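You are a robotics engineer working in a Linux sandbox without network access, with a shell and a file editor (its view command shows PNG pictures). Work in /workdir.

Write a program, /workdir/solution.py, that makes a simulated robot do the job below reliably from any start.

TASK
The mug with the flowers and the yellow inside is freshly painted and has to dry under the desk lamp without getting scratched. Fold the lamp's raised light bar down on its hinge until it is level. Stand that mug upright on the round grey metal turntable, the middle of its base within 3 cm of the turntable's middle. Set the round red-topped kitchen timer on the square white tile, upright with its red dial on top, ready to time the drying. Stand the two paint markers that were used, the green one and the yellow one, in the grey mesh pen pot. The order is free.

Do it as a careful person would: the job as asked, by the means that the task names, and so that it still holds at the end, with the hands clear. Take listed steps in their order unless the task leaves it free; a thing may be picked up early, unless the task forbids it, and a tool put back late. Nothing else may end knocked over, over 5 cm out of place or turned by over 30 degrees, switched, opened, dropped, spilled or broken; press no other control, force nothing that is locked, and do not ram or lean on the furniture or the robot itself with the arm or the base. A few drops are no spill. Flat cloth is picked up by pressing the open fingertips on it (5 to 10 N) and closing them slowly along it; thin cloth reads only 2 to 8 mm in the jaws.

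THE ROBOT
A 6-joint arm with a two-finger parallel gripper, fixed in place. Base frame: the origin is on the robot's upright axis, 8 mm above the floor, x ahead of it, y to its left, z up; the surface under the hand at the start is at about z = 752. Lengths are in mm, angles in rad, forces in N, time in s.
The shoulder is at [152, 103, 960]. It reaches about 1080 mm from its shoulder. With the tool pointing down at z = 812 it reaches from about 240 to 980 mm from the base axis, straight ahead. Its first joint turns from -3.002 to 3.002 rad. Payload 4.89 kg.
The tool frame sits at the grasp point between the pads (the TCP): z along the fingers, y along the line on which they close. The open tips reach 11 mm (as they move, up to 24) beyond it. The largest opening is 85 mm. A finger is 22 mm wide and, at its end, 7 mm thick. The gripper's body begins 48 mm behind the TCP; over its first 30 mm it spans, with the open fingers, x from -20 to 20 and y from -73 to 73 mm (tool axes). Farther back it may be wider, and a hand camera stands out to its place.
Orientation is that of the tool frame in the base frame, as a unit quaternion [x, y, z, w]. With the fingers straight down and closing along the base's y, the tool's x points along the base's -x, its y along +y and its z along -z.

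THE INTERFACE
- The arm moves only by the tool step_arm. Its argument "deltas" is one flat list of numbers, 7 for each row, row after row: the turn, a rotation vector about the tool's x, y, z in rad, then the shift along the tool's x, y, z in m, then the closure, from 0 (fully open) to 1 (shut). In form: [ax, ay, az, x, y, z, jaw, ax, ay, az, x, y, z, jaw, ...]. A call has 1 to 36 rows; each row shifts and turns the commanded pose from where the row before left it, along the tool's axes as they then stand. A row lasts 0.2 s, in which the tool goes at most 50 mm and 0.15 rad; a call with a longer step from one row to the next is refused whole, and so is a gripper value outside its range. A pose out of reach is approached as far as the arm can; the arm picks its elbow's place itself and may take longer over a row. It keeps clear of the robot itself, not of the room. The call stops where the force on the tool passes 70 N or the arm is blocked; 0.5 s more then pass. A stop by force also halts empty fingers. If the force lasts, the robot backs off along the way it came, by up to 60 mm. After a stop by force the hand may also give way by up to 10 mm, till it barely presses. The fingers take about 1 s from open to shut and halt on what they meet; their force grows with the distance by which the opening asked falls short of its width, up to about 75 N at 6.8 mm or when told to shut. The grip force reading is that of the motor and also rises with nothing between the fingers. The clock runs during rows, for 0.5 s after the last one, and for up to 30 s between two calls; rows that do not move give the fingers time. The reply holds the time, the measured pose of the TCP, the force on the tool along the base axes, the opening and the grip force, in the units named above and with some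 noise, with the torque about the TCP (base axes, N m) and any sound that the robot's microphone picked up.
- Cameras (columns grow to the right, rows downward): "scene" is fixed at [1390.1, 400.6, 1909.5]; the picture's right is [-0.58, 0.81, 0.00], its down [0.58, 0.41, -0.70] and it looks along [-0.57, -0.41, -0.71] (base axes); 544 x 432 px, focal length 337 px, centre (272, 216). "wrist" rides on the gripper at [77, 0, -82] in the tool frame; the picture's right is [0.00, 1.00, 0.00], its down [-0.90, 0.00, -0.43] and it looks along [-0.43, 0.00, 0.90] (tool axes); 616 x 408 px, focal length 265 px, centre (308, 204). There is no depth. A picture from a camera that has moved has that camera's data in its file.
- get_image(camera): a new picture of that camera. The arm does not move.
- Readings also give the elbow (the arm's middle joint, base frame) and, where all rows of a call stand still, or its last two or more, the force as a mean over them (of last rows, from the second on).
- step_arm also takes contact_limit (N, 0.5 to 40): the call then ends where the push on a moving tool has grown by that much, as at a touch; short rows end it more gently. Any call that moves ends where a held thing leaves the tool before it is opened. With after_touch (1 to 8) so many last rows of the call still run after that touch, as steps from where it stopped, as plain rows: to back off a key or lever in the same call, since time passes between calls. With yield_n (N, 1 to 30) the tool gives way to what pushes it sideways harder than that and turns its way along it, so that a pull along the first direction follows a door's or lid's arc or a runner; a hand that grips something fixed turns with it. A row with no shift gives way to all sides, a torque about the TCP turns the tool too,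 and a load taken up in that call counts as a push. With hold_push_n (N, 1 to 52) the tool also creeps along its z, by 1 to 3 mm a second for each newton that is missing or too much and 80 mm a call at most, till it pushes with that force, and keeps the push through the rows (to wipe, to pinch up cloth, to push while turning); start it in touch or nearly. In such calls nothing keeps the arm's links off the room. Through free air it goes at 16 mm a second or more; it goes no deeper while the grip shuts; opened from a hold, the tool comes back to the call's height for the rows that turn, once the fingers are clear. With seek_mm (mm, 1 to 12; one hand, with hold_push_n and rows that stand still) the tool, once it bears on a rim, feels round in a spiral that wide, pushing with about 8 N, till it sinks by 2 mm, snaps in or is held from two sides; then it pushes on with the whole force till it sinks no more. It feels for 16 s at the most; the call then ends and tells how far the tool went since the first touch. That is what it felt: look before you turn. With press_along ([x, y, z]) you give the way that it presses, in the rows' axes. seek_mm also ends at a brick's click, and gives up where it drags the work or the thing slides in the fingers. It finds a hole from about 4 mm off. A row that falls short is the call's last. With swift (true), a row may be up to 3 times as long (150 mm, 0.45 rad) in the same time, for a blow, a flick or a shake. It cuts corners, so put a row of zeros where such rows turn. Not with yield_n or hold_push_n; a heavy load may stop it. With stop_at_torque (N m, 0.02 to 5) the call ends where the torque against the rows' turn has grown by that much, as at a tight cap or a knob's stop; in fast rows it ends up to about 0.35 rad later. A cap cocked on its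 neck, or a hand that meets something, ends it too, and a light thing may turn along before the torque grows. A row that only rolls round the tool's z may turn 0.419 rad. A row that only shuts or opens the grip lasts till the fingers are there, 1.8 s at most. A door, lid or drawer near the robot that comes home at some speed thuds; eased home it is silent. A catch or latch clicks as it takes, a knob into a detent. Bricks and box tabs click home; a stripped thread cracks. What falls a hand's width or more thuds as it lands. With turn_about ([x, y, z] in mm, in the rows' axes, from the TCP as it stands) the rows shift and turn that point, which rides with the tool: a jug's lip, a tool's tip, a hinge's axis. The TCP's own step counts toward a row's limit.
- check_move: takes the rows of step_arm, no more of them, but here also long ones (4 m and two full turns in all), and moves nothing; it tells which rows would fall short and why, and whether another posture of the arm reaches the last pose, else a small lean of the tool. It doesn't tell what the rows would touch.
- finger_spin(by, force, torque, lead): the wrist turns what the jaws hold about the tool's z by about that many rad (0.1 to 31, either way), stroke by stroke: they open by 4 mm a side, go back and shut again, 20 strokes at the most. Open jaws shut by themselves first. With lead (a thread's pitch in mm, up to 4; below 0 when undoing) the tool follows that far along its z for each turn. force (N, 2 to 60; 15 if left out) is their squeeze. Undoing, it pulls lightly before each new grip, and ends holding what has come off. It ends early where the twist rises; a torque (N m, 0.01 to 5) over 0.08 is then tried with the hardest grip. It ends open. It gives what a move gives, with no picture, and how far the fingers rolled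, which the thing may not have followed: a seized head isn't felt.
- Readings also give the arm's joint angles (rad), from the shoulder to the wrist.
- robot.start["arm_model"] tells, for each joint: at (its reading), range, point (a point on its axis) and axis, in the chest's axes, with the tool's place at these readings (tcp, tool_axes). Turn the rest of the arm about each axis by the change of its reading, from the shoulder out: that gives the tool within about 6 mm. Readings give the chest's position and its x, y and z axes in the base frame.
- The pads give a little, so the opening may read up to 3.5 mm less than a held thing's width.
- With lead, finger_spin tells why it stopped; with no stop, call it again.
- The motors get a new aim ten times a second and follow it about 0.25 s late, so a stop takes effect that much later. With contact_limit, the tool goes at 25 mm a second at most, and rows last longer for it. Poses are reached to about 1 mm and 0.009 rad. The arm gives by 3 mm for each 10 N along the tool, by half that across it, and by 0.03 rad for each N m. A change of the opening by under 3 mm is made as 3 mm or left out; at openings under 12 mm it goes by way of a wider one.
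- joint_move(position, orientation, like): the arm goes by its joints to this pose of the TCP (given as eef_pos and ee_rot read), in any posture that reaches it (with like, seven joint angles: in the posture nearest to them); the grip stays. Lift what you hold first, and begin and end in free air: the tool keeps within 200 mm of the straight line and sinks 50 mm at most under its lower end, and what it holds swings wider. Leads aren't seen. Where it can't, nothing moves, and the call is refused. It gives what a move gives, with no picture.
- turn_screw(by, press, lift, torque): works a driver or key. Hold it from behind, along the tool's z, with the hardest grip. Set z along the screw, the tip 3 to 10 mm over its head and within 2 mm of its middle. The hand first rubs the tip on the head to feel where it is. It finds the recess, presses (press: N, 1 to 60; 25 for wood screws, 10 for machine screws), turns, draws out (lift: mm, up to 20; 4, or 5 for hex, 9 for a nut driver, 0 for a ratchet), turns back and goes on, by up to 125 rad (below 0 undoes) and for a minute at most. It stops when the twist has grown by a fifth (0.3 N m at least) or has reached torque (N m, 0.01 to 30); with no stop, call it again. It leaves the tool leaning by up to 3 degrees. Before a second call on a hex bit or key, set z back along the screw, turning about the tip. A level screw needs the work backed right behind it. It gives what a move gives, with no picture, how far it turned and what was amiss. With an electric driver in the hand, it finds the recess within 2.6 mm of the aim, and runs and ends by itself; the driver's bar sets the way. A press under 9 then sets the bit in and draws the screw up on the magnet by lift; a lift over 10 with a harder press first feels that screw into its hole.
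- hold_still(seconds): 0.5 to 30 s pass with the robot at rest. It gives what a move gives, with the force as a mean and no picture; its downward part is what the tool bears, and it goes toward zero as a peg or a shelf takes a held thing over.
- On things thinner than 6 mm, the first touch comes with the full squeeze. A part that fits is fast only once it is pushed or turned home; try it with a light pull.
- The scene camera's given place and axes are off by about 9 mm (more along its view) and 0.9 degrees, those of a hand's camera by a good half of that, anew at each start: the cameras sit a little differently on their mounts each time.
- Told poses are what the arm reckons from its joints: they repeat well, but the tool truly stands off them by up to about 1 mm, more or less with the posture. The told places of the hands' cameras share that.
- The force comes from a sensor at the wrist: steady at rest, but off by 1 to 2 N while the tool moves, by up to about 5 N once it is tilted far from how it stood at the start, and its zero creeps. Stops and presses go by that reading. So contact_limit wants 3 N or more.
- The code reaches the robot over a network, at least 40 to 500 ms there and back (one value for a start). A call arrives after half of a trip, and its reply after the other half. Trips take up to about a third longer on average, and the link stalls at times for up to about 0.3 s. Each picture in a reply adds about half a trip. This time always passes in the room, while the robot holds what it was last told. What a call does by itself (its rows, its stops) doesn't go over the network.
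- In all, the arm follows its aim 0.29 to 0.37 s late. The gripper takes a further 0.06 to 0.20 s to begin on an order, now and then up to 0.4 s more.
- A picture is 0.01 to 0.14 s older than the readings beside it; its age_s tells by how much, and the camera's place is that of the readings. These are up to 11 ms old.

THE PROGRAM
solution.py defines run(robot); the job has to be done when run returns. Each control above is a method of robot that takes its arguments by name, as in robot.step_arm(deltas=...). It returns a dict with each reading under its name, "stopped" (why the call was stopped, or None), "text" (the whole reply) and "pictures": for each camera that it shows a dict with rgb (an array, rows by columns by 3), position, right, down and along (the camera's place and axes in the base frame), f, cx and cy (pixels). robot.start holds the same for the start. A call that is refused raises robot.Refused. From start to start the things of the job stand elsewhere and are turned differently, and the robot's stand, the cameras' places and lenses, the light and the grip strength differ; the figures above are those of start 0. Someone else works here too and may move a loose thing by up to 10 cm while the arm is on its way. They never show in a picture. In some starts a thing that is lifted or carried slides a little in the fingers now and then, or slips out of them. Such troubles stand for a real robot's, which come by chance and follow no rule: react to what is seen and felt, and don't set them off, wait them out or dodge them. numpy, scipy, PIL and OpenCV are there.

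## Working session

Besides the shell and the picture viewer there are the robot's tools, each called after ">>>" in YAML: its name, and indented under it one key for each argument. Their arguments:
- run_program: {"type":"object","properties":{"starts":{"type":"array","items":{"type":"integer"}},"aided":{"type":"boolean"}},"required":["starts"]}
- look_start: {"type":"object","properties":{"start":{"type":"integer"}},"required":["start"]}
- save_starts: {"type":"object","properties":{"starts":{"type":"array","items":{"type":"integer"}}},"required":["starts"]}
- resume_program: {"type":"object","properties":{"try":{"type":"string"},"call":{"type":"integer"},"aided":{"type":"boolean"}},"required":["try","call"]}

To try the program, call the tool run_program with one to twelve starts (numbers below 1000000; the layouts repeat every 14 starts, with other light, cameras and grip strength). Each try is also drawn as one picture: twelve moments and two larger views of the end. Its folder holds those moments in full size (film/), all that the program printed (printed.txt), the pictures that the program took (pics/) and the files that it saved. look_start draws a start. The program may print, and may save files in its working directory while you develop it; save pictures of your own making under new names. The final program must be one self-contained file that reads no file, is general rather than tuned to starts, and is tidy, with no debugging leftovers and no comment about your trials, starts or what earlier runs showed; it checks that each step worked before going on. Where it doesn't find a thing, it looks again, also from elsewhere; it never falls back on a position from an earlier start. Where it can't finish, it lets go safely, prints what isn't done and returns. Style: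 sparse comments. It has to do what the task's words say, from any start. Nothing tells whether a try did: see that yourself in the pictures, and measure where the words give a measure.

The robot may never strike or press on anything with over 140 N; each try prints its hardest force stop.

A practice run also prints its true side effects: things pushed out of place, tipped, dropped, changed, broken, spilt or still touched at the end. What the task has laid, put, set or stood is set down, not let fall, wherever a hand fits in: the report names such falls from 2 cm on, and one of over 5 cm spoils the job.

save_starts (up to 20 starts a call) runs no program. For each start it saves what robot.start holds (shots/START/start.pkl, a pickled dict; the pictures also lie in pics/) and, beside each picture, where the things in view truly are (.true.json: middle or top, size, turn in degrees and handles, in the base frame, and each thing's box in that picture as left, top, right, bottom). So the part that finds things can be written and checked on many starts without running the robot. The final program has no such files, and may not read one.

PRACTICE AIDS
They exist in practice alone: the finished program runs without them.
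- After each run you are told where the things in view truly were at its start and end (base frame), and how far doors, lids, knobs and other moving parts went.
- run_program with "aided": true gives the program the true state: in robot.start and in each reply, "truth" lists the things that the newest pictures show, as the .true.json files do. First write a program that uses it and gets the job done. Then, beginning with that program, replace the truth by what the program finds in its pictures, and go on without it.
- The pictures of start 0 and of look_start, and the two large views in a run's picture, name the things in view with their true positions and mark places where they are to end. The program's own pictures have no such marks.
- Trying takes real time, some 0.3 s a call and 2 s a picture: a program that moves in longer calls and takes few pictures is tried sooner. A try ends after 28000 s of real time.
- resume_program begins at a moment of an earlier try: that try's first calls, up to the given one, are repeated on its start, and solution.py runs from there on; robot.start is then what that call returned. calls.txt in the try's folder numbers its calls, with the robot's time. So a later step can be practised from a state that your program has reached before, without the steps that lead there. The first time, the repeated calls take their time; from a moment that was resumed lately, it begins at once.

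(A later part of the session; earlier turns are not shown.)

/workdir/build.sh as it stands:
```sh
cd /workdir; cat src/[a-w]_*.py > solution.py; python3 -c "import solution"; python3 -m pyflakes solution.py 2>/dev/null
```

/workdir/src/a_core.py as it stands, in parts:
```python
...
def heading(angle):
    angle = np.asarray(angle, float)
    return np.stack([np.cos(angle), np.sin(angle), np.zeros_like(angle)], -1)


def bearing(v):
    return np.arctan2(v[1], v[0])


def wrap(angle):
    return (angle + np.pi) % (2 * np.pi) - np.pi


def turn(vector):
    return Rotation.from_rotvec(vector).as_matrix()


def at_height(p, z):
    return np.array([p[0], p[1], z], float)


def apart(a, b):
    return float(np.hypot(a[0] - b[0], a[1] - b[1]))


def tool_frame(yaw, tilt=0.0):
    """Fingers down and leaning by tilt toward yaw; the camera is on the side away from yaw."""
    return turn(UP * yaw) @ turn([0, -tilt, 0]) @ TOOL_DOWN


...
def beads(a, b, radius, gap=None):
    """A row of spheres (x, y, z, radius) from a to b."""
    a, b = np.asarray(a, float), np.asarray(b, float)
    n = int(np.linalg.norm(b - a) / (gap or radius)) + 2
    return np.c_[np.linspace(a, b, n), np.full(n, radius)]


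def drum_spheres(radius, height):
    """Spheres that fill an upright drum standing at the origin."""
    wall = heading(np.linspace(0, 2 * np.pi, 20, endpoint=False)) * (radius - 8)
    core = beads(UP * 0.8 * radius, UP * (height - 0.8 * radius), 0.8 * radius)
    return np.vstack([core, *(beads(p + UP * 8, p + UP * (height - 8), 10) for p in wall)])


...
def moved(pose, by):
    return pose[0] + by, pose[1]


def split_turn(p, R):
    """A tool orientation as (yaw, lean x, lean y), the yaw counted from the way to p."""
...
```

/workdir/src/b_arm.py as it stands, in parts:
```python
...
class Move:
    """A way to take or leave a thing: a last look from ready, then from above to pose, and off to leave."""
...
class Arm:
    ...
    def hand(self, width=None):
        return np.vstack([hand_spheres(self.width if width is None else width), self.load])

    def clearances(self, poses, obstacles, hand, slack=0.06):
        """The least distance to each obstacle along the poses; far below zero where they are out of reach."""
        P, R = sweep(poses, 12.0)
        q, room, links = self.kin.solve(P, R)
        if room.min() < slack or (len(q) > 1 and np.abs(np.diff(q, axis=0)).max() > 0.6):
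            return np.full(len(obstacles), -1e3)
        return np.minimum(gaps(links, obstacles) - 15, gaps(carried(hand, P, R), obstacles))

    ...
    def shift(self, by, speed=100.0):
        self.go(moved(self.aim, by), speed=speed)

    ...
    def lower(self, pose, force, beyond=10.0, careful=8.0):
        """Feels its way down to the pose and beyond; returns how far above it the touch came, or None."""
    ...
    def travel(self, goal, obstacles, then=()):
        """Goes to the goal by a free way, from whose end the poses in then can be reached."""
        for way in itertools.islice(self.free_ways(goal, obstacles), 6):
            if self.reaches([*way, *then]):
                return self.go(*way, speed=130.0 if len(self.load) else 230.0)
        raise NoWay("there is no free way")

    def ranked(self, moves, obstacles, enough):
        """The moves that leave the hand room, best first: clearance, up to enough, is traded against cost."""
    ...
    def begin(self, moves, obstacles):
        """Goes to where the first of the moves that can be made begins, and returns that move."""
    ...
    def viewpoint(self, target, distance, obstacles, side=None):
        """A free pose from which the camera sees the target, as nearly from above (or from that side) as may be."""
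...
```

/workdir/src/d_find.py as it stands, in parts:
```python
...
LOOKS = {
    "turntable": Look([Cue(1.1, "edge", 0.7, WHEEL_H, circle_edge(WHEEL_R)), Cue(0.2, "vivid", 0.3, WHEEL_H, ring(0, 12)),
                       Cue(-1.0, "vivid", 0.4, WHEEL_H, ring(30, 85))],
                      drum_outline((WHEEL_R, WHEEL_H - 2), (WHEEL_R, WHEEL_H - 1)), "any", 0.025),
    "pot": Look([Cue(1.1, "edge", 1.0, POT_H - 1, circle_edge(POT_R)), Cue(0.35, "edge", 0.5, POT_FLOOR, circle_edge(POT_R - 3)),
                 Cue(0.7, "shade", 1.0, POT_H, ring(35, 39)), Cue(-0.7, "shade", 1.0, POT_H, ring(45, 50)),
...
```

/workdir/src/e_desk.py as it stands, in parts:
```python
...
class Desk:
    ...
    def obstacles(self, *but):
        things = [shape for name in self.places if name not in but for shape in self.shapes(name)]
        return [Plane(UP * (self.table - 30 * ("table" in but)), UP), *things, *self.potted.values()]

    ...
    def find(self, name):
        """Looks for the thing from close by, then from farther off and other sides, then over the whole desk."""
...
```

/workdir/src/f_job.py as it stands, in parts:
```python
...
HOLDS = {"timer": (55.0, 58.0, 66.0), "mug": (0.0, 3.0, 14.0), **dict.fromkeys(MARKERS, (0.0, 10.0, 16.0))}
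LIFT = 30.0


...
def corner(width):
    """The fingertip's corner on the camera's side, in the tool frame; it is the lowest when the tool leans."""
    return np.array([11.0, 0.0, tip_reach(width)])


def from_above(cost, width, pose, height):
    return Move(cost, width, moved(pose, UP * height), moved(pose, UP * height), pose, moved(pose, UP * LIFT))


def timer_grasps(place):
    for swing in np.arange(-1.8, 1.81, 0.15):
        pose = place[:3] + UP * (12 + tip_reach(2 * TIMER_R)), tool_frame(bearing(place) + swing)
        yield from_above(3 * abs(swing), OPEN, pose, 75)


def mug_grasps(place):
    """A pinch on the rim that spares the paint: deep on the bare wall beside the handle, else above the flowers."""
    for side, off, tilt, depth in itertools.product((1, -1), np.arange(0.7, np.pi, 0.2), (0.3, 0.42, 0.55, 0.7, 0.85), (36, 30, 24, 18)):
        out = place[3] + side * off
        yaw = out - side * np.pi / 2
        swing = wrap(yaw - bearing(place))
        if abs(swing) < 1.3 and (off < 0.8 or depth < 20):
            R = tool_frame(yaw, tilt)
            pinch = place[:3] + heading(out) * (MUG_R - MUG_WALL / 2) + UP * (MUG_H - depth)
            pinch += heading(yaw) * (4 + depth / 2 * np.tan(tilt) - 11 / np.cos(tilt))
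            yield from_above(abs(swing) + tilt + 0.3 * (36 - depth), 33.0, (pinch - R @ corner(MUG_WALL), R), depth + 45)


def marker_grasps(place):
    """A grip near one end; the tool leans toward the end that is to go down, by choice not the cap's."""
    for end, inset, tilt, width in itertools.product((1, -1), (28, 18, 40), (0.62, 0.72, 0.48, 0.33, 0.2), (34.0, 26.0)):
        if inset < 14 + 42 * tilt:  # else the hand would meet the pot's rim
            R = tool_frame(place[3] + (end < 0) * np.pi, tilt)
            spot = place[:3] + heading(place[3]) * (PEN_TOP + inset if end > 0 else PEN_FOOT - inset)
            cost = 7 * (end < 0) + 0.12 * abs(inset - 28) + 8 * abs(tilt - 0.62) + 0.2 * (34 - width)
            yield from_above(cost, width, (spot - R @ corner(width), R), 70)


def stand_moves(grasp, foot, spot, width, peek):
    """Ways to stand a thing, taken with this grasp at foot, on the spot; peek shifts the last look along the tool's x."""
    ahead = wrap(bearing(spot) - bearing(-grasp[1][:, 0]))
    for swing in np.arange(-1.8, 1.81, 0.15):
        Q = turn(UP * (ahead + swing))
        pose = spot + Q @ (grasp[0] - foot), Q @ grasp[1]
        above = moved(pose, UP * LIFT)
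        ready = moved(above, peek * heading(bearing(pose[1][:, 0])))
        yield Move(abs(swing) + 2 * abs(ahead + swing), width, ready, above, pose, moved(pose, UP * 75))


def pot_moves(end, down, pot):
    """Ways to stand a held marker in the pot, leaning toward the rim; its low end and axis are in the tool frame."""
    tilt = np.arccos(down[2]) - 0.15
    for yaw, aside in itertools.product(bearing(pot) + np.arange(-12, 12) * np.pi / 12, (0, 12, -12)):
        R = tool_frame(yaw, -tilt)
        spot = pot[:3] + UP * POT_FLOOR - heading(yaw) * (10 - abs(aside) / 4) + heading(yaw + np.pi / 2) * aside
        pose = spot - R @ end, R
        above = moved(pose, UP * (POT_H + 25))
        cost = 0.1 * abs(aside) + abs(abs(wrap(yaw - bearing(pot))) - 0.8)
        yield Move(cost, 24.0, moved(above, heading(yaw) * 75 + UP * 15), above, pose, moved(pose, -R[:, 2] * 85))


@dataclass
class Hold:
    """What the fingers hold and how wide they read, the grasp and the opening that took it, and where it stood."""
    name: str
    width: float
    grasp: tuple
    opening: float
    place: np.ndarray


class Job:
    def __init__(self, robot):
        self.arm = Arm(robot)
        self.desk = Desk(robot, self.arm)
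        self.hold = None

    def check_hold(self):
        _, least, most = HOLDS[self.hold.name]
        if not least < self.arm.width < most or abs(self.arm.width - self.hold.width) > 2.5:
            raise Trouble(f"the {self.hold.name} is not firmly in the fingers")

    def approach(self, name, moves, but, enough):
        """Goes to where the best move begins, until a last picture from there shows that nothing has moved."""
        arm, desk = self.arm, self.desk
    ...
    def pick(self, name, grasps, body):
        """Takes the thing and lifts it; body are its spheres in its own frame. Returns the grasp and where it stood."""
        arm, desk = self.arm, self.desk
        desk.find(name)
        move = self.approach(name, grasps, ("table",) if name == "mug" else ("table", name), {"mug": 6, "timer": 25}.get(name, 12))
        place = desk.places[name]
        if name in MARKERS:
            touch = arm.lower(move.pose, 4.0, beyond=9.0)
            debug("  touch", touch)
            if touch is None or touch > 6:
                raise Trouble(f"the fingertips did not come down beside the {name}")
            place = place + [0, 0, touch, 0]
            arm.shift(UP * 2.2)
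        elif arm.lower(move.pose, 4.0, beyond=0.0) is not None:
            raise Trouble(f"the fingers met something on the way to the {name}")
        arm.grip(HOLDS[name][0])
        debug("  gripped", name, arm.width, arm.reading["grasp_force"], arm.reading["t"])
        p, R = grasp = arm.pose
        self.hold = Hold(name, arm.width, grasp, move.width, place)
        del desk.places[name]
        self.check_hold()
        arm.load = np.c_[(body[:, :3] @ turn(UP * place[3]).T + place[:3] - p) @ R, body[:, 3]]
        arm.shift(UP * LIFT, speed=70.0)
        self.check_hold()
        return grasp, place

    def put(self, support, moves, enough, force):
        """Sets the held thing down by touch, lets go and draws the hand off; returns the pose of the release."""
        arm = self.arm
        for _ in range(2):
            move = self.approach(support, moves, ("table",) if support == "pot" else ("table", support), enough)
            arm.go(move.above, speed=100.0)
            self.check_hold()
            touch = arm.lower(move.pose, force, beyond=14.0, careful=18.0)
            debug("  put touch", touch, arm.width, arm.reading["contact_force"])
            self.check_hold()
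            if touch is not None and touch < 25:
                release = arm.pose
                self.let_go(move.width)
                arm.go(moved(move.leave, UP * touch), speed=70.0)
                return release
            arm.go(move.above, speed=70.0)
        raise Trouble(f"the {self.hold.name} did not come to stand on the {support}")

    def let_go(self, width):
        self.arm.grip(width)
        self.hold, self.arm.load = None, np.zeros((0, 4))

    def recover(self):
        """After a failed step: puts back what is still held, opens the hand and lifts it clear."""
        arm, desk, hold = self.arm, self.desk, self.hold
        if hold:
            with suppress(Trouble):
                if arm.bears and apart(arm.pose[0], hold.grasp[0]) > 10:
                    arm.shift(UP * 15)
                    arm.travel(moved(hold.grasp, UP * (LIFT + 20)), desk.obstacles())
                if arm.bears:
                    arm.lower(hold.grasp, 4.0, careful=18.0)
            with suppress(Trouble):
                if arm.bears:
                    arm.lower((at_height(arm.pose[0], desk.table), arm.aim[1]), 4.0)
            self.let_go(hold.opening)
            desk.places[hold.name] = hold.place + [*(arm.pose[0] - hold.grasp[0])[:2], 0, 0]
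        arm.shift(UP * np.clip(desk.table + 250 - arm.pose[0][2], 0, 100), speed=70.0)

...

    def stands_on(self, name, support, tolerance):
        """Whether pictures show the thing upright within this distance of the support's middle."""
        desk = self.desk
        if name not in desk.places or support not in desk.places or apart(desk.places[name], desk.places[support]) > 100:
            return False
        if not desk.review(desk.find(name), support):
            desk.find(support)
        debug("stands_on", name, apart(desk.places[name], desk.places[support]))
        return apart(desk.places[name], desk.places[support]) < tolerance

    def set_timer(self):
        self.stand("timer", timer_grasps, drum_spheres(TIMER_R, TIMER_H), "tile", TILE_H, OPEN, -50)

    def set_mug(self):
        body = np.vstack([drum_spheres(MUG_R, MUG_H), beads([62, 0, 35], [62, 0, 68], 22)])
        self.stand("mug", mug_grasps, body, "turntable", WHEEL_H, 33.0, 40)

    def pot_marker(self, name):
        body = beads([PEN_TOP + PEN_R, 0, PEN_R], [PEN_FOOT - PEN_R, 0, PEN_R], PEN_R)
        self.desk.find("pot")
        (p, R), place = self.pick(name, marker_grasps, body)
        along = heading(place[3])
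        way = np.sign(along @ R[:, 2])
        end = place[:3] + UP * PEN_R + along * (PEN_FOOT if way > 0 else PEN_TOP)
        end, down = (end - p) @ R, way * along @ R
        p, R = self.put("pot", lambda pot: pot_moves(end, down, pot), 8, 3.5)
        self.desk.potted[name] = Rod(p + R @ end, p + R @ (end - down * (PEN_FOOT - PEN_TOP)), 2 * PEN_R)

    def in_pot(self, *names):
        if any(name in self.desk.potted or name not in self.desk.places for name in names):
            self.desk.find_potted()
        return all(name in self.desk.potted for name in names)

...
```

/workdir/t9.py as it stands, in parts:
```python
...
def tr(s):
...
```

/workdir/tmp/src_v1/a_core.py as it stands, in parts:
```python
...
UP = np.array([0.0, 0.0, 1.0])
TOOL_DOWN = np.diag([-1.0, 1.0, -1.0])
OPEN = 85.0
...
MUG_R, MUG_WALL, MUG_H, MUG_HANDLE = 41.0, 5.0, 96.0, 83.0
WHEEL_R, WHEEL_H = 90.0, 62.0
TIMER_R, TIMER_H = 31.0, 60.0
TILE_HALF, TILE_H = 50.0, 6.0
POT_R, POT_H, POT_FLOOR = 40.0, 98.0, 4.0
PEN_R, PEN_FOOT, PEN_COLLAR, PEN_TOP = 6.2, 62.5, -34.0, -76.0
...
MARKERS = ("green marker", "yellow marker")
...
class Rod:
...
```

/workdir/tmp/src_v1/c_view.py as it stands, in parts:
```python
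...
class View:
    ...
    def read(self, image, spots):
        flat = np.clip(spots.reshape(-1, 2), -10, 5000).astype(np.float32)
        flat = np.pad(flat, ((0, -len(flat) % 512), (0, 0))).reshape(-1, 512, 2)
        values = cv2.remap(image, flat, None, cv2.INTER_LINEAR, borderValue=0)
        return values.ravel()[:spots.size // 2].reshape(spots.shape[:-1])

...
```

```bash
cd /workdir && cat > edit.py <<'E'
def sub(f,a,b):
    s=open(f).read(); assert s.count(a)==1,(f,a,s.count(a)); open(f,'w').write(s.replace(a,b))
def between(f,a,b,new):
    s=open(f).read(); i=s.index(a); j=s.index(b,i); open(f,'w').write(s[:i]+new+s[j:])
E
python3 - <<'E'
from edit import *
f='src/f_job.py'
sub(f,"LIFT = 30.0\n","")
between(f,"def from_above(","def timer_grasps(",'''def from_above(cost, width, pose, depth):
    """A grasp with the fingers this deep beside the thing; it is lifted so far that it cannot slide onto the desk."""
    ready = moved(pose, UP * max(70, depth + 35))
    return Move(cost, width, ready, ready, pose, moved(pose, UP * max(30, depth + 10)))


''')
sub(f,"yield from_above(3 * abs(swing), OPEN, pose, 75)","yield from_above(3 * abs(swing), OPEN, pose, TIMER_H - 12)")
sub(f,"R), depth + 45)","R), depth)")
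sub(f,"(spot - R @ corner(width), R), 70)","(spot - R @ corner(width), R), 2 * PEN_R)")
between(f,"def stand_moves(","def pot_moves(",'''@dataclass
class Hold:
    """What the fingers hold and how wide they read; the move that took it, the pose as measured and its place then."""
    name: str
    width: float
    move: Move
    grasp: tuple
    place: np.ndarray


def stand_moves(hold, spot, peek):
    """Ways to stand the held thing on the spot; peek shifts the last look along the tool's x."""
    (p, R), lift = hold.grasp, hold.move.leave[0] - hold.move.pose[0]
    ahead = wrap(bearing(spot) - bearing(-R[:, 0]))
    for swing in np.arange(-1.8, 1.81, 0.15):
        Q = turn(UP * (ahead + swing))
        pose = spot + Q @ (p - hold.place[:3]), Q @ R
        ready = moved(pose, lift + peek * heading(bearing(pose[1][:, 0])))
        cost = 2 * abs(swing) + abs(ahead + swing)
        yield Move(cost, hold.move.width, ready, moved(pose, lift), pose, moved(pose, UP * 75))


''')
between(f,"def pot_moves(","    tilt = np.arccos(down[2])",'''def pot_moves(hold, pot):
    """Ways to stand the held marker in the pot, leaning toward the rim."""
    (p, Q), along = hold.grasp, heading(hold.place[3])
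    way = np.sign(along @ Q[:, 2])
    end = (hold.place[:3] + UP * PEN_R + along * (PEN_FOOT if way > 0 else PEN_TOP) - p) @ Q
''')
sub(f,"tilt = np.arccos(down[2]) - 0.15","tilt = np.arccos(way * along @ Q[:, 2]) - 0.15")
between(f,'''@dataclass
class Hold:
    """What the fingers hold and how wide they read, the grasp''',"class Job:","")
sub(f,'''body are its spheres in its own frame. Returns the grasp and where it stood."""''','''body are its spheres in its own frame."""''')
sub(f,"self.hold = Hold(name, arm.width, grasp, move.width, place)","self.hold = Hold(name, arm.width, move, (p, R), place)")
sub(f,"p, R = grasp = arm.pose","p, R = arm.pose")
sub(f,'''        arm.shift(UP * LIFT, speed=70.0)
        self.check_hold()
        return grasp, place
''','''        arm.go(move.leave, speed=70.0)
        self.check_hold()
        return self.hold
''')
sub(f,'''lets go and draws the hand off; returns the pose of the release."""
        arm = self.arm
''','''lets go and draws the hand off; returns the thing's new origin and axes."""
        arm, hold = self.arm, self.hold
''')
sub(f,'''                release = arm.pose
                self.let_go(move.width)
                arm.go(moved(move.leave, UP * touch), speed=70.0)
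                return release
''','''                p, Q = arm.pose[0], arm.pose[1] @ hold.grasp[1].T
                self.let_go(move.width)
                arm.go(moved(move.leave, UP * touch), speed=70.0)
                return p + Q @ (hold.place[:3] - hold.grasp[0]), Q @ turn(UP * hold.place[3])
''')
sub(f,'f"the {self.hold.name} did not come','f"the {hold.name} did not come')
between(f,"    def recover(","    def stands_on(",'''    def put_back(self):
        """Lowers the held thing where it was taken from, or else right here."""
        arm, hold = self.arm, self.hold
        with suppress(Trouble):
            if apart(arm.pose[0], hold.grasp[0]) > 10:
                arm.travel(moved(hold.move.leave, UP * 20), self.desk.obstacles())
            if arm.lower(hold.grasp, 4.0, careful=18.0) is not None:
                return
        if arm.bears:
            arm.lower((at_height(arm.pose[0], self.desk.table), arm.aim[1]), 4.0)

    def recover(self):
        """After a failed step: sets down what is still held, opens the hand and lifts it clear."""
        arm, desk, hold = self.arm, self.desk, self.hold
        if hold:
            if arm.bears:
                with suppress(Trouble):
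                    self.put_back()
            self.let_go(hold.move.width)
            desk.places[hold.name] = hold.place + [*(arm.pose[0] - hold.grasp[0])[:2], 0, 0]
        arm.shift(UP * np.clip(desk.table + 250 - arm.pose[0][2], 0, 100), speed=70.0)

    def stand(self, name, grasps, body, support, height, peek):
        self.desk.find(support)
        hold = self.pick(name, grasps, body)
        foot, axes = self.put(support, lambda place: stand_moves(hold, place[:3] + UP * height, peek), 25, 4.5)
        self.desk.places[name] = np.r_[foot, bearing(axes[:, 0])]

''')
sub(f,"TILE_H, OPEN, -50)","TILE_H, -50)")
sub(f,"WHEEL_H, 33.0, 40)","WHEEL_H, 40)")
between(f,"        (p, R), place = self.pick(name, marker_grasps, body)","    def in_pot(",'''        hold = self.pick(name, marker_grasps, body)
        origin, axes = self.put("pot", partial(pot_moves, hold), 8, 3.5)
        self.desk.potted[name] = Rod(*(origin + axes @ [x, 0, PEN_R] for x in (PEN_TOP, PEN_FOOT)), 2 * PEN_R)

''')
E
cat > t12.py <<'E'
from t9 import *
import sys
class Sim(FakeRobot):
    class Refused(Exception): pass
    def check_move(s,deltas): return {'text':'ok'}
def setup(s):
    zt,t=tr(s); r=Sim(s); job=Job(r); arm,d=job.arm,job.desk; d.table=zt; d.places=dict(t); d.bar=np.radians(60)
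    L=t['lamp']; d.places['sponge']=np.r_[L[:3]+turn(UP*(L[3]-0.777))@[-93.5,295,0],L[3]+0.27]
    log=[]
    def go(*poses,speed=0):
        log.append([np.round(p-UP*zt).astype(int).tolist() for p,_ in poses])
        arm.reading=dict(arm.reading,eef_pos=poses[-1][0],ee_rot=Rotation.from_matrix(poses[-1][1]).as_quat()); arm.aim=arm.pose
    def grip(w): arm.asked=w; arm.reading=dict(arm.reading,grip_width=w)
    arm.go=go; arm.grip=grip
    return job,arm,d,log
def plan(s,jitter=None,verbose=True):
    job,arm,d,log=setup(s)
    if jitter: jitter(d)
    out=[]
    for name,grasps,body,sup,moves,w in (
        ('timer',timer_grasps,drum_spheres(TIMER_R,TIMER_H),'tile',lambda h,p:stand_moves(h,p[:3]+UP*TILE_H,-50),62),
        ('mug',mug_grasps,np.vstack([drum_spheres(MUG_R, MUG_H), beads([62, 0, 35], [62, 0, 68], 22)]),'turntable',lambda h,p:stand_moves(h,p[:3]+UP*WHEEL_H,40),8),
        *[(n,marker_grasps,beads([PEN_TOP + PEN_R, 0, PEN_R], [PEN_FOOT - PEN_R, 0, PEN_R], PEN_R),'pot',pot_moves,12.7) for n in MARKERS]):
        t0=time.time(); txt=f'{s} {name[:6]:6s}'
        try:
            for n in (sup,name):
                target=d.places[n][:3]+UP*LOOKS[n].cues[0].height
                arm.travel(arm.viewpoint(target,{"turntable":290}.get(n,240),d.obstacles()),d.obstacles())
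            place=d.places[name]; O=d.obstacles('table',*([] if name=='mug' else [name]))
            m=arm.begin(arm.ranked(grasps(place),O,{"mug":6,"timer":25}.get(name,12)),d.obstacles())
            txt+=f' pick cost {m.cost:.1f} w{m.width} turn {np.degrees(split_turn(*m.pose)).round()} room {arm.clearances([m.ready,m.pose],O,arm.hand(m.width)).min():.1f}'
            arm.go(m.pose); arm.grip(w); p,R=arm.pose; hold=Hold(name,w,m,(p,R),place); del d.places[name]
            arm.load=np.c_[(body[:, :3] @ turn(UP * place[3]).T + place[:3] - p) @ R, body[:, 3]]; arm.go(m.leave)
            O=d.obstacles('table',*([] if sup=='pot' else [sup]))
            m=arm.begin(arm.ranked(moves(hold,d.places[sup]),O,8 if sup=='pot' else 25),d.obstacles())
            txt+=f' | put cost {m.cost:.1f} turn {np.degrees(split_turn(*m.pose)).round()} room {arm.clearances([m.ready,m.above,m.pose],O,arm.hand(m.width)).min():.1f} way {log[-2]+log[-1]}'
            arm.go(m.pose); arm.load=np.zeros((0,4)); arm.grip(m.width); 
            p,Q=arm.pose[0],arm.pose[1]@hold.grasp[1].T; o,A=p+Q@(place[:3]-hold.grasp[0]),Q@turn(UP*place[3])
            if sup=='pot': d.potted[name]=Rod(*(o+A@[x,0,PEN_R] for x in (PEN_TOP,PEN_FOOT)),PEN_R+2)
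            else: d.places[name]=np.r_[o,bearing(A[:,0])]
            arm.go(m.leave)
        except Trouble as e:
            txt+=' FAIL '+str(e); arm.load=np.zeros((0,4)); arm.go((np.array([500,0,1200.]),TOOL_DOWN))
        out.append(txt)
        if verbose or 'FAIL' in txt: print(txt,f'{time.time()-t0:.1f}s',flush=True)
    return out
if __name__=='__main__':
    for s in (map(int,sys.argv[1:]) if sys.argv[1:] else range(14)): plan(s)
E
bash build.sh; OMP_NUM_THREADS=1 timeout 570 python3 t12.py
```

```text
0 timer  pick cost 0.0 w85.0 turn [-25.   0.   0.] room 33.4 | put cost 0.5 turn [3. 0. 0.] room 28.8 way [[660, -301, 88], [793, 39, 94]] 0.1s
0 mug    pick cost 0.8 w33.0 turn [ -5.  -0. -17.] room 8.5 | put cost 0.2 turn [  9.  -0. -17.] room 90.0 way [[914, 423, 133], [898, 348, 133], [898, 348, 195], [860, 173, 195]] 0.1s
0 green  pick cost 0.0 w34.0 turn [-45.   0. -36.] room 31.2 | put cost 0.0 turn [-63.   0.  46.] room 6.5 way [[505, 119, 55], [500, -45, 55], [500, -45, 155], [494, -208, 259]] 0.3s
0 yellow pick cost 0.0 w34.0 turn [-45.  -0. -36.] room 31.2 FAIL there is no room for the hand 0.5s
1 timer  pick cost 0.0 w85.0 turn [-4.  0.  0.] room 49.5 | put cost 0.0 turn [-2.  0.  0.] room 23.8 way [[477, -36, 88], [477, -36, 124], [799, -30, 124], [799, -30, 94]] 0.1s
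1 mug    pick cost 0.9 w33.0 turn [ -9.  -0. -17.] room 8.5 | put cost 0.3 turn [  9.  -0. -17.] room 90.0 way [[873, 442, 133], [864, 334, 133], [864, 334, 195], [851, 172, 195]] 0.1s
1 green  pick cost 0.0 w34.0 turn [-49.  -0. -36.] room 31.2 | put cost 0.0 turn [-40.   0.  46.] room 6.5 way [[495, 141, 55], [495, 141, 259], [728, 22, 259], [728, 22, 259]] 0.3s
1 yellow pick cost 0.0 w34.0 turn [-49.  -0. -36.] room 31.2 FAIL there is no room for the hand 0.5s
2 timer  pick cost 0.0 w85.0 turn [-29.   0.   0.] room 49.5 | put cost 0.4 turn [-6.  0.  0.] room 34.0 way [[560, -308, 88], [809, -86, 94]] 0.1s
2 mug    pick cost 5.8 w33.0 turn [ 22.  -0. -24.] room 10.8 | put cost 0.3 turn [  6.  -0. -24.] room 90.0 way [[975, 342, 135], [941, 226, 135], [941, 226, 197], [890, 51, 197]] 0.2s
2 green  pick cost 3.6 w26.0 turn [-49.  -0. -41.] room 9.6 | put cost 0.0 turn [-41.  -0.  40.] room 6.5 way [[522, 106, 55], [522, 106, 271], [526, -8, 271], [526, -8, 271]] 0.4s
2 yellow pick cost 0.0 w34.0 turn [-49.  -0. -36.] room 15.0 FAIL there is no room for the hand 0.5s
3 timer  pick cost 0.5 w85.0 turn [-2.  0.  0.] room 22.3 | put cost 0.2 turn [7. 0. 0.] room 34.0 way [[490, 55, 88], [767, 97, 94]] 0.1s
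3 mug    pick cost 0.9 w33.0 turn [  0.   0. -17.] room 8.5 | put cost 0.3 turn [ 16.  -0. -17.] room 90.0 way [[674, 458, 133], [733, 384, 133], [733, 384, 195], [822, 273, 195]] 0.1s
3 green  pick cost 0.0 w34.0 turn [-40.   0. -36.] room 31.2 | put cost 0.0 turn [-49.   0.  46.] room 6.5 way [[475, 186, 55], [464, 80, 55], [464, 80, 155], [448, -79, 259]] 0.3s
3 yellow pick cost 0.0 w34.0 turn [-40.   0. -36.] room 31.2 FAIL there is no room for the hand 0.4s
4 timer  pick cost 0.0 w85.0 turn [-24.   0.   0.] room 49.3 | put cost 0.5 turn [6. 0. 0.] room 34.0 way [[540, -238, 88], [708, 70, 94]] 0.1s
4 mug    pick cost 0.9 w33.0 turn [ -5.  -0. -17.] room 8.5 | put cost 0.3 turn [ 12.  -0. -17.] room 90.0 way [[744, 432, 133], [772, 344, 133], [772, 344, 195], [814, 213, 195]] 0.1s
4 green  pick cost 0.0 w34.0 turn [-45.   0. -36.] room 31.2 | put cost 0.0 turn [-43.  -0.  46.] room 6.5 way [[460, 161, 55], [472, 105, 55], [472, 105, 155], [500, -26, 259]] 0.3s
4 yellow pick cost 0.0 w34.0 turn [-45.   0. -36.] room 31.2 FAIL there is no room for the hand 0.4s
5 timer  pick cost 0.0 w85.0 turn [-26.   0.   0.] room 32.5 | put cost 1.3 turn [-23.   0.   0.] room 19.7 way [[582, -281, 88], [744, 125, 94]] 0.2s
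5 mug    pick cost 1.0 w33.0 turn [ -3.  -0. -24.] room 5.3 | put cost 0.3 turn [ 15.   0. -24.] room 71.3 way [[862, 527, 133], [835, 417, 133], [835, 417, 195], [796, 251, 195]] 0.2s
5 green  pick cost 0.0 w34.0 turn [-43.  -0. -36.] room 25.6 | put cost 0.0 turn [-29.  -0.  46.] room 6.5 way [[446, 184, 55], [441, 172, 55], [441, 172, 155], [400, 69, 259]] 0.3s
5 yellow pick cost 0.0 w34.0 turn [-43.  -0. -36.] room 31.2 FAIL there is no room for the hand 0.4s
6 timer  pick cost 0.0 w85.0 turn [-21.   0.   0.] room 49.5 | put cost 0.5 turn [7. 0. 0.] room 34.0 way [[599, -227, 88], [769, 92, 94]] 0.1s
6 mug    pick cost 0.8 w33.0 turn [  0.   0. -17.] room 8.5 | put cost 0.3 turn [ 15.  -0. -17.] room 90.0 way [[774, 455, 133], [795, 399, 133], [795, 399, 195], [846, 268, 195]] 0.1s
6 green  pick cost 0.0 w34.0 turn [-40.   0. -36.] room 31.2 | put cost 0.0 turn [-37.   0.  46.] room 6.5 way [[497, 182, 55], [486, 149, 55], [486, 149, 155], [443, 16, 259]] 0.3s
6 yellow pick cost 0.0 w34.0 turn [-40.  -0. -36.] room 31.2 FAIL there is no room for the hand 0.4s
7 timer  pick cost 0.0 w85.0 turn [-21.   0.   0.] room 32.5 | put cost 0.4 turn [4. 0. 0.] room 34.0 way [[493, -187, 88], [706, 46, 94]] 0.1s
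7 mug    pick cost 0.8 w33.0 turn [ -3.  -0. -17.] room 8.5 | put cost 0.2 turn [ 11.   0. -17.] room 90.0 way [[779, 383, 133], [786, 345, 133], [786, 345, 195], [815, 192, 195]] 0.1s
7 green  pick cost 0.0 w34.0 turn [-43.   0. -36.] room 31.2 | put cost 0.0 turn [-55.   0.  46.] room 6.5 way [[463, 121, 55], [448, 23, 55], [448, 23, 155], [425, -124, 259]] 0.3s
7 yellow pick cost 0.0 w34.0 turn [-43.  -0. -36.] room 31.2 FAIL there is no room for the hand 0.4s
8 timer  pick cost 0.0 w85.0 turn [-26.   0.   0.] room 49.5 | put cost 0.4 turn [-1.  0.  0.] room 34.0 way [[498, -244, 88], [795, -17, 94]] 0.1s
8 mug    pick cost 0.9 w33.0 turn [-12.  -0. -17.] room 8.5 | put cost 0.3 turn [  4.   0. -17.] room 90.0 way [[787, 327, 133], [827, 238, 133], [827, 238, 195], [888, 105, 195]] 0.1s
8 green  pick cost 0.0 w34.0 turn [-52.  -0. -36.] room 31.2 | put cost 0.0 turn [29. -0. 46.] room 6.5 way [[530, 90, 55], [466, -24, 55], [466, -24, 155], [438, -73, 259]] 0.3s
8 yellow pick cost 0.0 w34.0 turn [-52.   0. -36.] room 31.2 FAIL there is no room for the hand 0.4s
9 timer  pick cost 0.0 w85.0 turn [-16.   0.   0.] room 45.1 | put cost 0.4 turn [5. 0. 0.] room 34.0 way [[685, -193, 88], [753, 69, 94]] 0.1s
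9 mug    pick cost 0.9 w33.0 turn [ -4.  -0. -17.] room 8.5 | put cost 0.3 turn [ 12.  -0. -17.] room 90.0 way [[842, 518, 133], [833, 398, 133], [833, 398, 195], [818, 218, 195]] 0.1s
9 green  pick cost 0.0 w34.0 turn [-44.  -0. -36.] room 31.2 | put cost 0.0 turn [45. -0. 46.] room 6.5 way [[465, 155, 55], [456, 92, 55], [456, 92, 155], [450, 50, 259]] 0.3s
9 yellow pick cost 0.0 w34.0 turn [-44.  -0. -36.] room 31.2 FAIL there is no room for the hand 0.4s
10 timer  pick cost 0.0 w85.0 turn [-16.   0.   0.] room 49.5 | put cost 0.3 turn [3. 0. 0.] room 34.0 way [[448, -129, 88], [793, 36, 94]] 0.1s
10 mug    pick cost 1.0 w33.0 turn [ -4.  -0. -24.] room 5.3 | put cost 0.3 turn [ 14.   0. -24.] room 90.0 way [[829, 557, 133], [827, 400, 133], [827, 400, 195], [825, 242, 195]] 0.2s
10 green  pick cost 0.0 w34.0 turn [-44.  -0. -36.] room 31.2 | put cost 0.0 turn [47. -0. 46.] room 6.5 way [[475, 180, 55], [445, 97, 55], [445, 97, 155], [433, 62, 259]] 0.3s
10 yellow pick cost 0.0 w34.0 turn [-44.  -0. -36.] room 31.2 FAIL there is no room for the hand 0.4s
11 timer  pick cost 0.0 w85.0 turn [-14.   0.   0.] room 49.5 | put cost 0.4 turn [10.  0.  0.] room 30.5 way [[499, -126, 88], [766, 135, 94]] 0.1s
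11 mug    pick cost 0.9 w33.0 turn [ -1.  -0. -24.] room 5.3 | put cost 0.3 turn [ 16.   0. -24.] room 90.0 way [[912, 469, 133], [903, 449, 133], [903, 449, 195], [822, 271, 195]] 0.2s
11 green  pick cost 0.0 w34.0 turn [-41.  -0. -36.] room 31.2 | put cost 0.0 turn [50. -0. 46.] room 6.5 way [[475, 190, 55], [507, 131, 55], [507, 131, 155], [528, 92, 259]] 0.3s
11 yellow pick cost 0.0 w34.0 turn [-41.  -0. -36.] room 31.2 FAIL there is no room for the hand 0.5s
12 timer  pick cost 0.5 w85.0 turn [-32.   0.   0.] room 29.9 | put cost 0.6 turn [-0.  0.  0.] room 34.0 way [[643, -280, 88], [771, -6, 94]] 0.1s
12 mug    pick cost 0.9 w33.0 turn [ -7.   0. -17.] room 8.5 | put cost 0.3 turn [ 10.  -0. -17.] room 90.0 way [[837, 439, 133], [841, 338, 133], [841, 338, 195], [847, 186, 195]] 0.1s
12 green  pick cost 0.0 w34.0 turn [-47.   0. -36.] room 31.2 | put cost 0.0 turn [-50.   0.  46.] room 6.5 way [[492, 146, 55], [515, 74, 55], [515, 74, 155], [568, -95, 259]] 0.3s
12 yellow pick cost 0.0 w34.0 turn [-47.   0. -36.] room 31.2 FAIL there is no room for the hand 0.5s
13 timer  pick cost 0.9 w85.0 turn [-46.   0.   0.] room 25.9 | put cost 0.7 turn [-5.  0.  0.] room 34.0 way [[584, -322, 88], [738, -64, 94]] 0.1s
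13 mug    pick cost 0.8 w33.0 turn [-10.   0. -17.] room 8.5 | put cost 0.2 turn [  4.  -0. -17.] room 90.0 way [[919, 319, 133], [902, 251, 133], [902, 251, 195], [861, 93, 195]] 0.1s
13 green  pick cost 0.0 w34.0 turn [-50.   0. -36.] room 31.2 | put cost 0.0 turn [20. -0. 46.] room 6.5 way [[502, 66, 55], [505, -61, 55], [505, -61, 155], [507, -189, 259]] 0.3s
13 yellow pick cost 0.0 w34.0 turn [-50.   0. -36.] room 31.2 FAIL there is no room for the hand 0.5s
```

```bash
cd /workdir && python3 - <<'E'
from edit import *
f='src/f_job.py'
between(f,"def pot_moves(","class Job:",'''def pot_moves(hold, pot):
    """Ways to stand the held marker in the pot, leaning toward the rim; to one side leaves room for the next."""
    (p, Q), along = hold.grasp, heading(hold.place[3])
    way = np.sign(along @ Q[:, 2])
    end = (hold.place[:3] + UP * PEN_R + along * (PEN_FOOT if way > 0 else PEN_TOP) - p) @ Q
    for swing, aside, out in itertools.product(np.arange(-2.4, 2.41, 0.3), (1.2, -1.2, 0.6, -0.6, 0.0), (12, 22)):
        yaw = bearing(pot) + swing
        lean = -heading(yaw + aside)
        R = turn(np.cross(UP, lean) * (24 - out) / POT_H) @ tool_frame(yaw, -np.arccos(way * along @ Q[:, 2]))
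        pose = pot[:3] + UP * POT_FLOOR + lean * out - R @ end, R
        above = moved(pose, UP * (POT_H + 22))
        cost = 2 * (1.2 - abs(aside)) + 0.1 * (out - 12) + abs(swing) + abs(wrap(yaw - bearing(way * along)))
        yield Move(cost, 24.0, moved(above, heading(yaw) * 60), above, pose, moved(pose, -R[:, 2] * 85))


''')
sub(f,"(28, 18, 40), (0.62","(20, 30, 40), (0.62")
sub(f,"0.12 * abs(inset - 28)","0.2 * (inset - 20)")
E
bash build.sh; OMP_NUM_THREADS=1 timeout 570 python3 t12.py | grep -v "timer\|mug"
```

```text
0 green  pick cost 0.0 w34.0 turn [-45.   0. -36.] room 31.2 | put cost 1.5 turn [-34.   1.  54.] room 7.0 way [[499, 125, 55], [503, -8, 55], [503, -8, 155], [508, -208, 247]] 0.3s
0 yellow pick cost 0.0 w34.0 turn [-45.   0. -36.] room 31.2 | put cost 1.5 turn [-36.  -1.  54.] room 7.0 way [[584, 209, 55], [564, 57, 55], [564, 57, 155], [535, -171, 247]] 0.3s
1 green  pick cost 0.0 w34.0 turn [-49.  -0. -36.] room 31.2 | put cost 1.9 turn [-46.   1.  54.] room 7.0 way [[489, 147, 55], [489, 147, 247], [709, -2, 247], [709, -2, 247]] 0.3s
1 yellow pick cost 0.0 w34.0 turn [-49.  -0. -36.] room 31.2 | put cost 1.9 turn [-47.  -1.  54.] room 7.0 way [[579, 226, 55], [579, 226, 247], [742, 29, 247], [742, 29, 247]] 0.3s
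2 green  pick cost 2.4 w26.0 turn [-49.   0. -41.] room 8.3 | put cost 0.9 turn [-45.   7.  46.] room 6.9 way [[523, 105, 55], [523, 105, 250], [505, -34, 250], [505, -34, 250]] 0.3s
2 yellow pick cost 0.0 w34.0 turn [-49.  -0. -36.] room 31.2 | put cost 1.9 turn [-14.  -1.  54.] room 7.0 way [[615, 182, 55], [589, 125, 55], [589, 125, 155], [551, 40, 247]] 0.4s
3 green  pick cost 0.0 w34.0 turn [-40.   0. -36.] room 31.2 | put cost 1.6 turn [-5. -1. 54.] room 7.0 way [[469, 191, 55], [473, 70, 55], [473, 70, 155], [476, -11, 247]] 0.3s
3 yellow pick cost 0.0 w34.0 turn [-40.   0. -36.] room 31.2 | put cost 1.6 turn [-4.  1. 54.] room 7.0 way [[546, 283, 55], [502, 79, 55], [502, 79, 155], [472, -57, 247]] 0.3s
4 green  pick cost 0.0 w34.0 turn [-45.  -0. -36.] room 31.2 | put cost 1.8 turn [-31.   1.  54.] room 7.0 way [[454, 167, 55], [467, 105, 55], [467, 105, 155], [498, -38, 247]] 0.4s
4 yellow pick cost 0.0 w34.0 turn [-45.   0. -36.] room 31.2 | put cost 1.8 turn [ 2. -1. 54.] room 7.0 way [[540, 251, 55], [534, 189, 55], [534, 189, 155], [520, 45, 247]] 0.4s
5 green  pick cost 0.0 w34.0 turn [-43.  -0. -36.] room 27.8 | put cost 2.0 turn [16. -1. 54.] room 7.0 way [[440, 189, 55], [432, 180, 55], [432, 180, 155], [402, 143, 247]] 0.4s
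5 yellow pick cost 0.0 w34.0 turn [-43.  -0. -36.] room 31.2 | put cost 2.0 turn [-35.   1.  54.] room 7.0 way [[522, 277, 55], [481, 207, 55], [481, 207, 155], [385, 42, 247]] 0.4s
6 green  pick cost 0.0 w34.0 turn [-40.   0. -36.] room 31.2 | put cost 1.8 turn [-27.  -1.  54.] room 7.0 way [[491, 187, 55], [482, 144, 55], [482, 144, 155], [463, 46, 247]] 0.4s
6 yellow pick cost 0.0 w34.0 turn [-40.   0. -36.] room 31.2 | put cost 1.8 turn [-26.   1.  54.] room 7.0 way [[569, 279, 55], [543, 224, 55], [543, 224, 155], [443, 5, 247]] 0.4s
7 green  pick cost 0.0 w34.0 turn [-43.  -0. -36.] room 31.2 | put cost 1.6 turn [-28.  -1.  54.] room 7.0 way [[457, 126, 55], [458, 23, 55], [458, 23, 155], [460, -81, 247]] 0.3s
7 yellow pick cost 0.0 w34.0 turn [-43.  -0. -36.] room 31.2 | put cost 1.6 turn [-27.   1.  54.] room 7.0 way [[538, 214, 55], [478, 13, 55], [478, 13, 155], [439, -121, 247]] 0.3s
8 green  pick cost 0.0 w34.0 turn [-52.  -0. -36.] room 31.2 | put cost 1.6 turn [-51.  -1.  54.] room 7.0 way [[525, 97, 55], [484, -24, 55], [484, -24, 155], [443, -145, 247]] 0.4s
8 yellow pick cost 0.0 w34.0 turn [-52.   0. -36.] room 31.2 | put cost 1.6 turn [-32.   1.  54.] room 7.0 way [[619, 172, 55], [503, -29, 55], [503, -29, 155], [427, -163, 247]] 0.3s
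9 green  pick cost 0.0 w34.0 turn [-44.  -0. -36.] room 31.2 | put cost 1.8 turn [-17.  -1.  54.] room 7.0 way [[459, 161, 55], [466, 98, 55], [466, 98, 155], [477, 5, 247]] 0.4s
9 yellow pick cost 0.0 w34.0 turn [-44.  -0. -36.] room 31.2 | put cost 1.8 turn [-16.   1.  54.] room 7.0 way [[542, 248, 55], [495, 76, 55], [495, 76, 155], [464, -39, 247]] 0.4s
10 green  pick cost 0.0 w34.0 turn [-44.  -0. -36.] room 31.2 | put cost 1.8 turn [-33.  -1.  54.] room 7.0 way [[469, 186, 55], [465, 109, 55], [465, 109, 155], [458, -5, 247]] 0.4s
10 yellow pick cost 0.0 w34.0 turn [-44.  -0. -36.] room 31.2 | put cost 1.8 turn [-32.   1.  54.] room 7.0 way [[551, 272, 55], [493, 114, 55], [493, 114, 155], [434, -44, 247]] 0.4s
11 green  pick cost 0.0 w34.0 turn [-41.  -0. -36.] room 31.2 | put cost 1.8 turn [-13.  -1.  54.] room 7.0 way [[469, 196, 55], [505, 137, 55], [505, 137, 155], [558, 48, 247]] 0.4s
11 yellow pick cost 0.0 w34.0 turn [-41.  -0. -36.] room 31.2 | put cost 1.8 turn [-29.   1.  54.] room 7.0 way [[547, 287, 55], [541, 137, 55], [541, 137, 155], [535, -13, 247]] 0.4s
12 green  pick cost 0.0 w34.0 turn [-47.  -0. -36.] room 31.2 | put cost 1.7 turn [-4.  1. 54.] room 7.0 way [[487, 152, 55], [529, 62, 55], [529, 62, 155], [593, -73, 247]] 0.4s
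12 yellow pick cost 0.0 w34.0 turn [-47.   0. -36.] room 31.2 | put cost 1.7 turn [-23.  -1.  54.] room 7.0 way [[575, 233, 55], [587, 92, 55], [587, 92, 155], [599, -49, 247]] 0.4s
13 green  pick cost 0.0 w34.0 turn [-50.   0. -36.] room 31.2 | put cost 1.4 turn [-43.  -1.  54.] room 7.0 way [[497, 72, 55], [503, -53, 55], [503, -53, 155], [511, -242, 247]] 0.3s
13 yellow pick cost 0.0 w34.0 turn [-50.   0. -36.] room 31.2 | put cost 1.4 turn [-25.   1.  54.] room 7.0 way [[588, 149, 55], [570, 67, 55], [570, 67, 155], [498, -262, 247]] 0.4s
```

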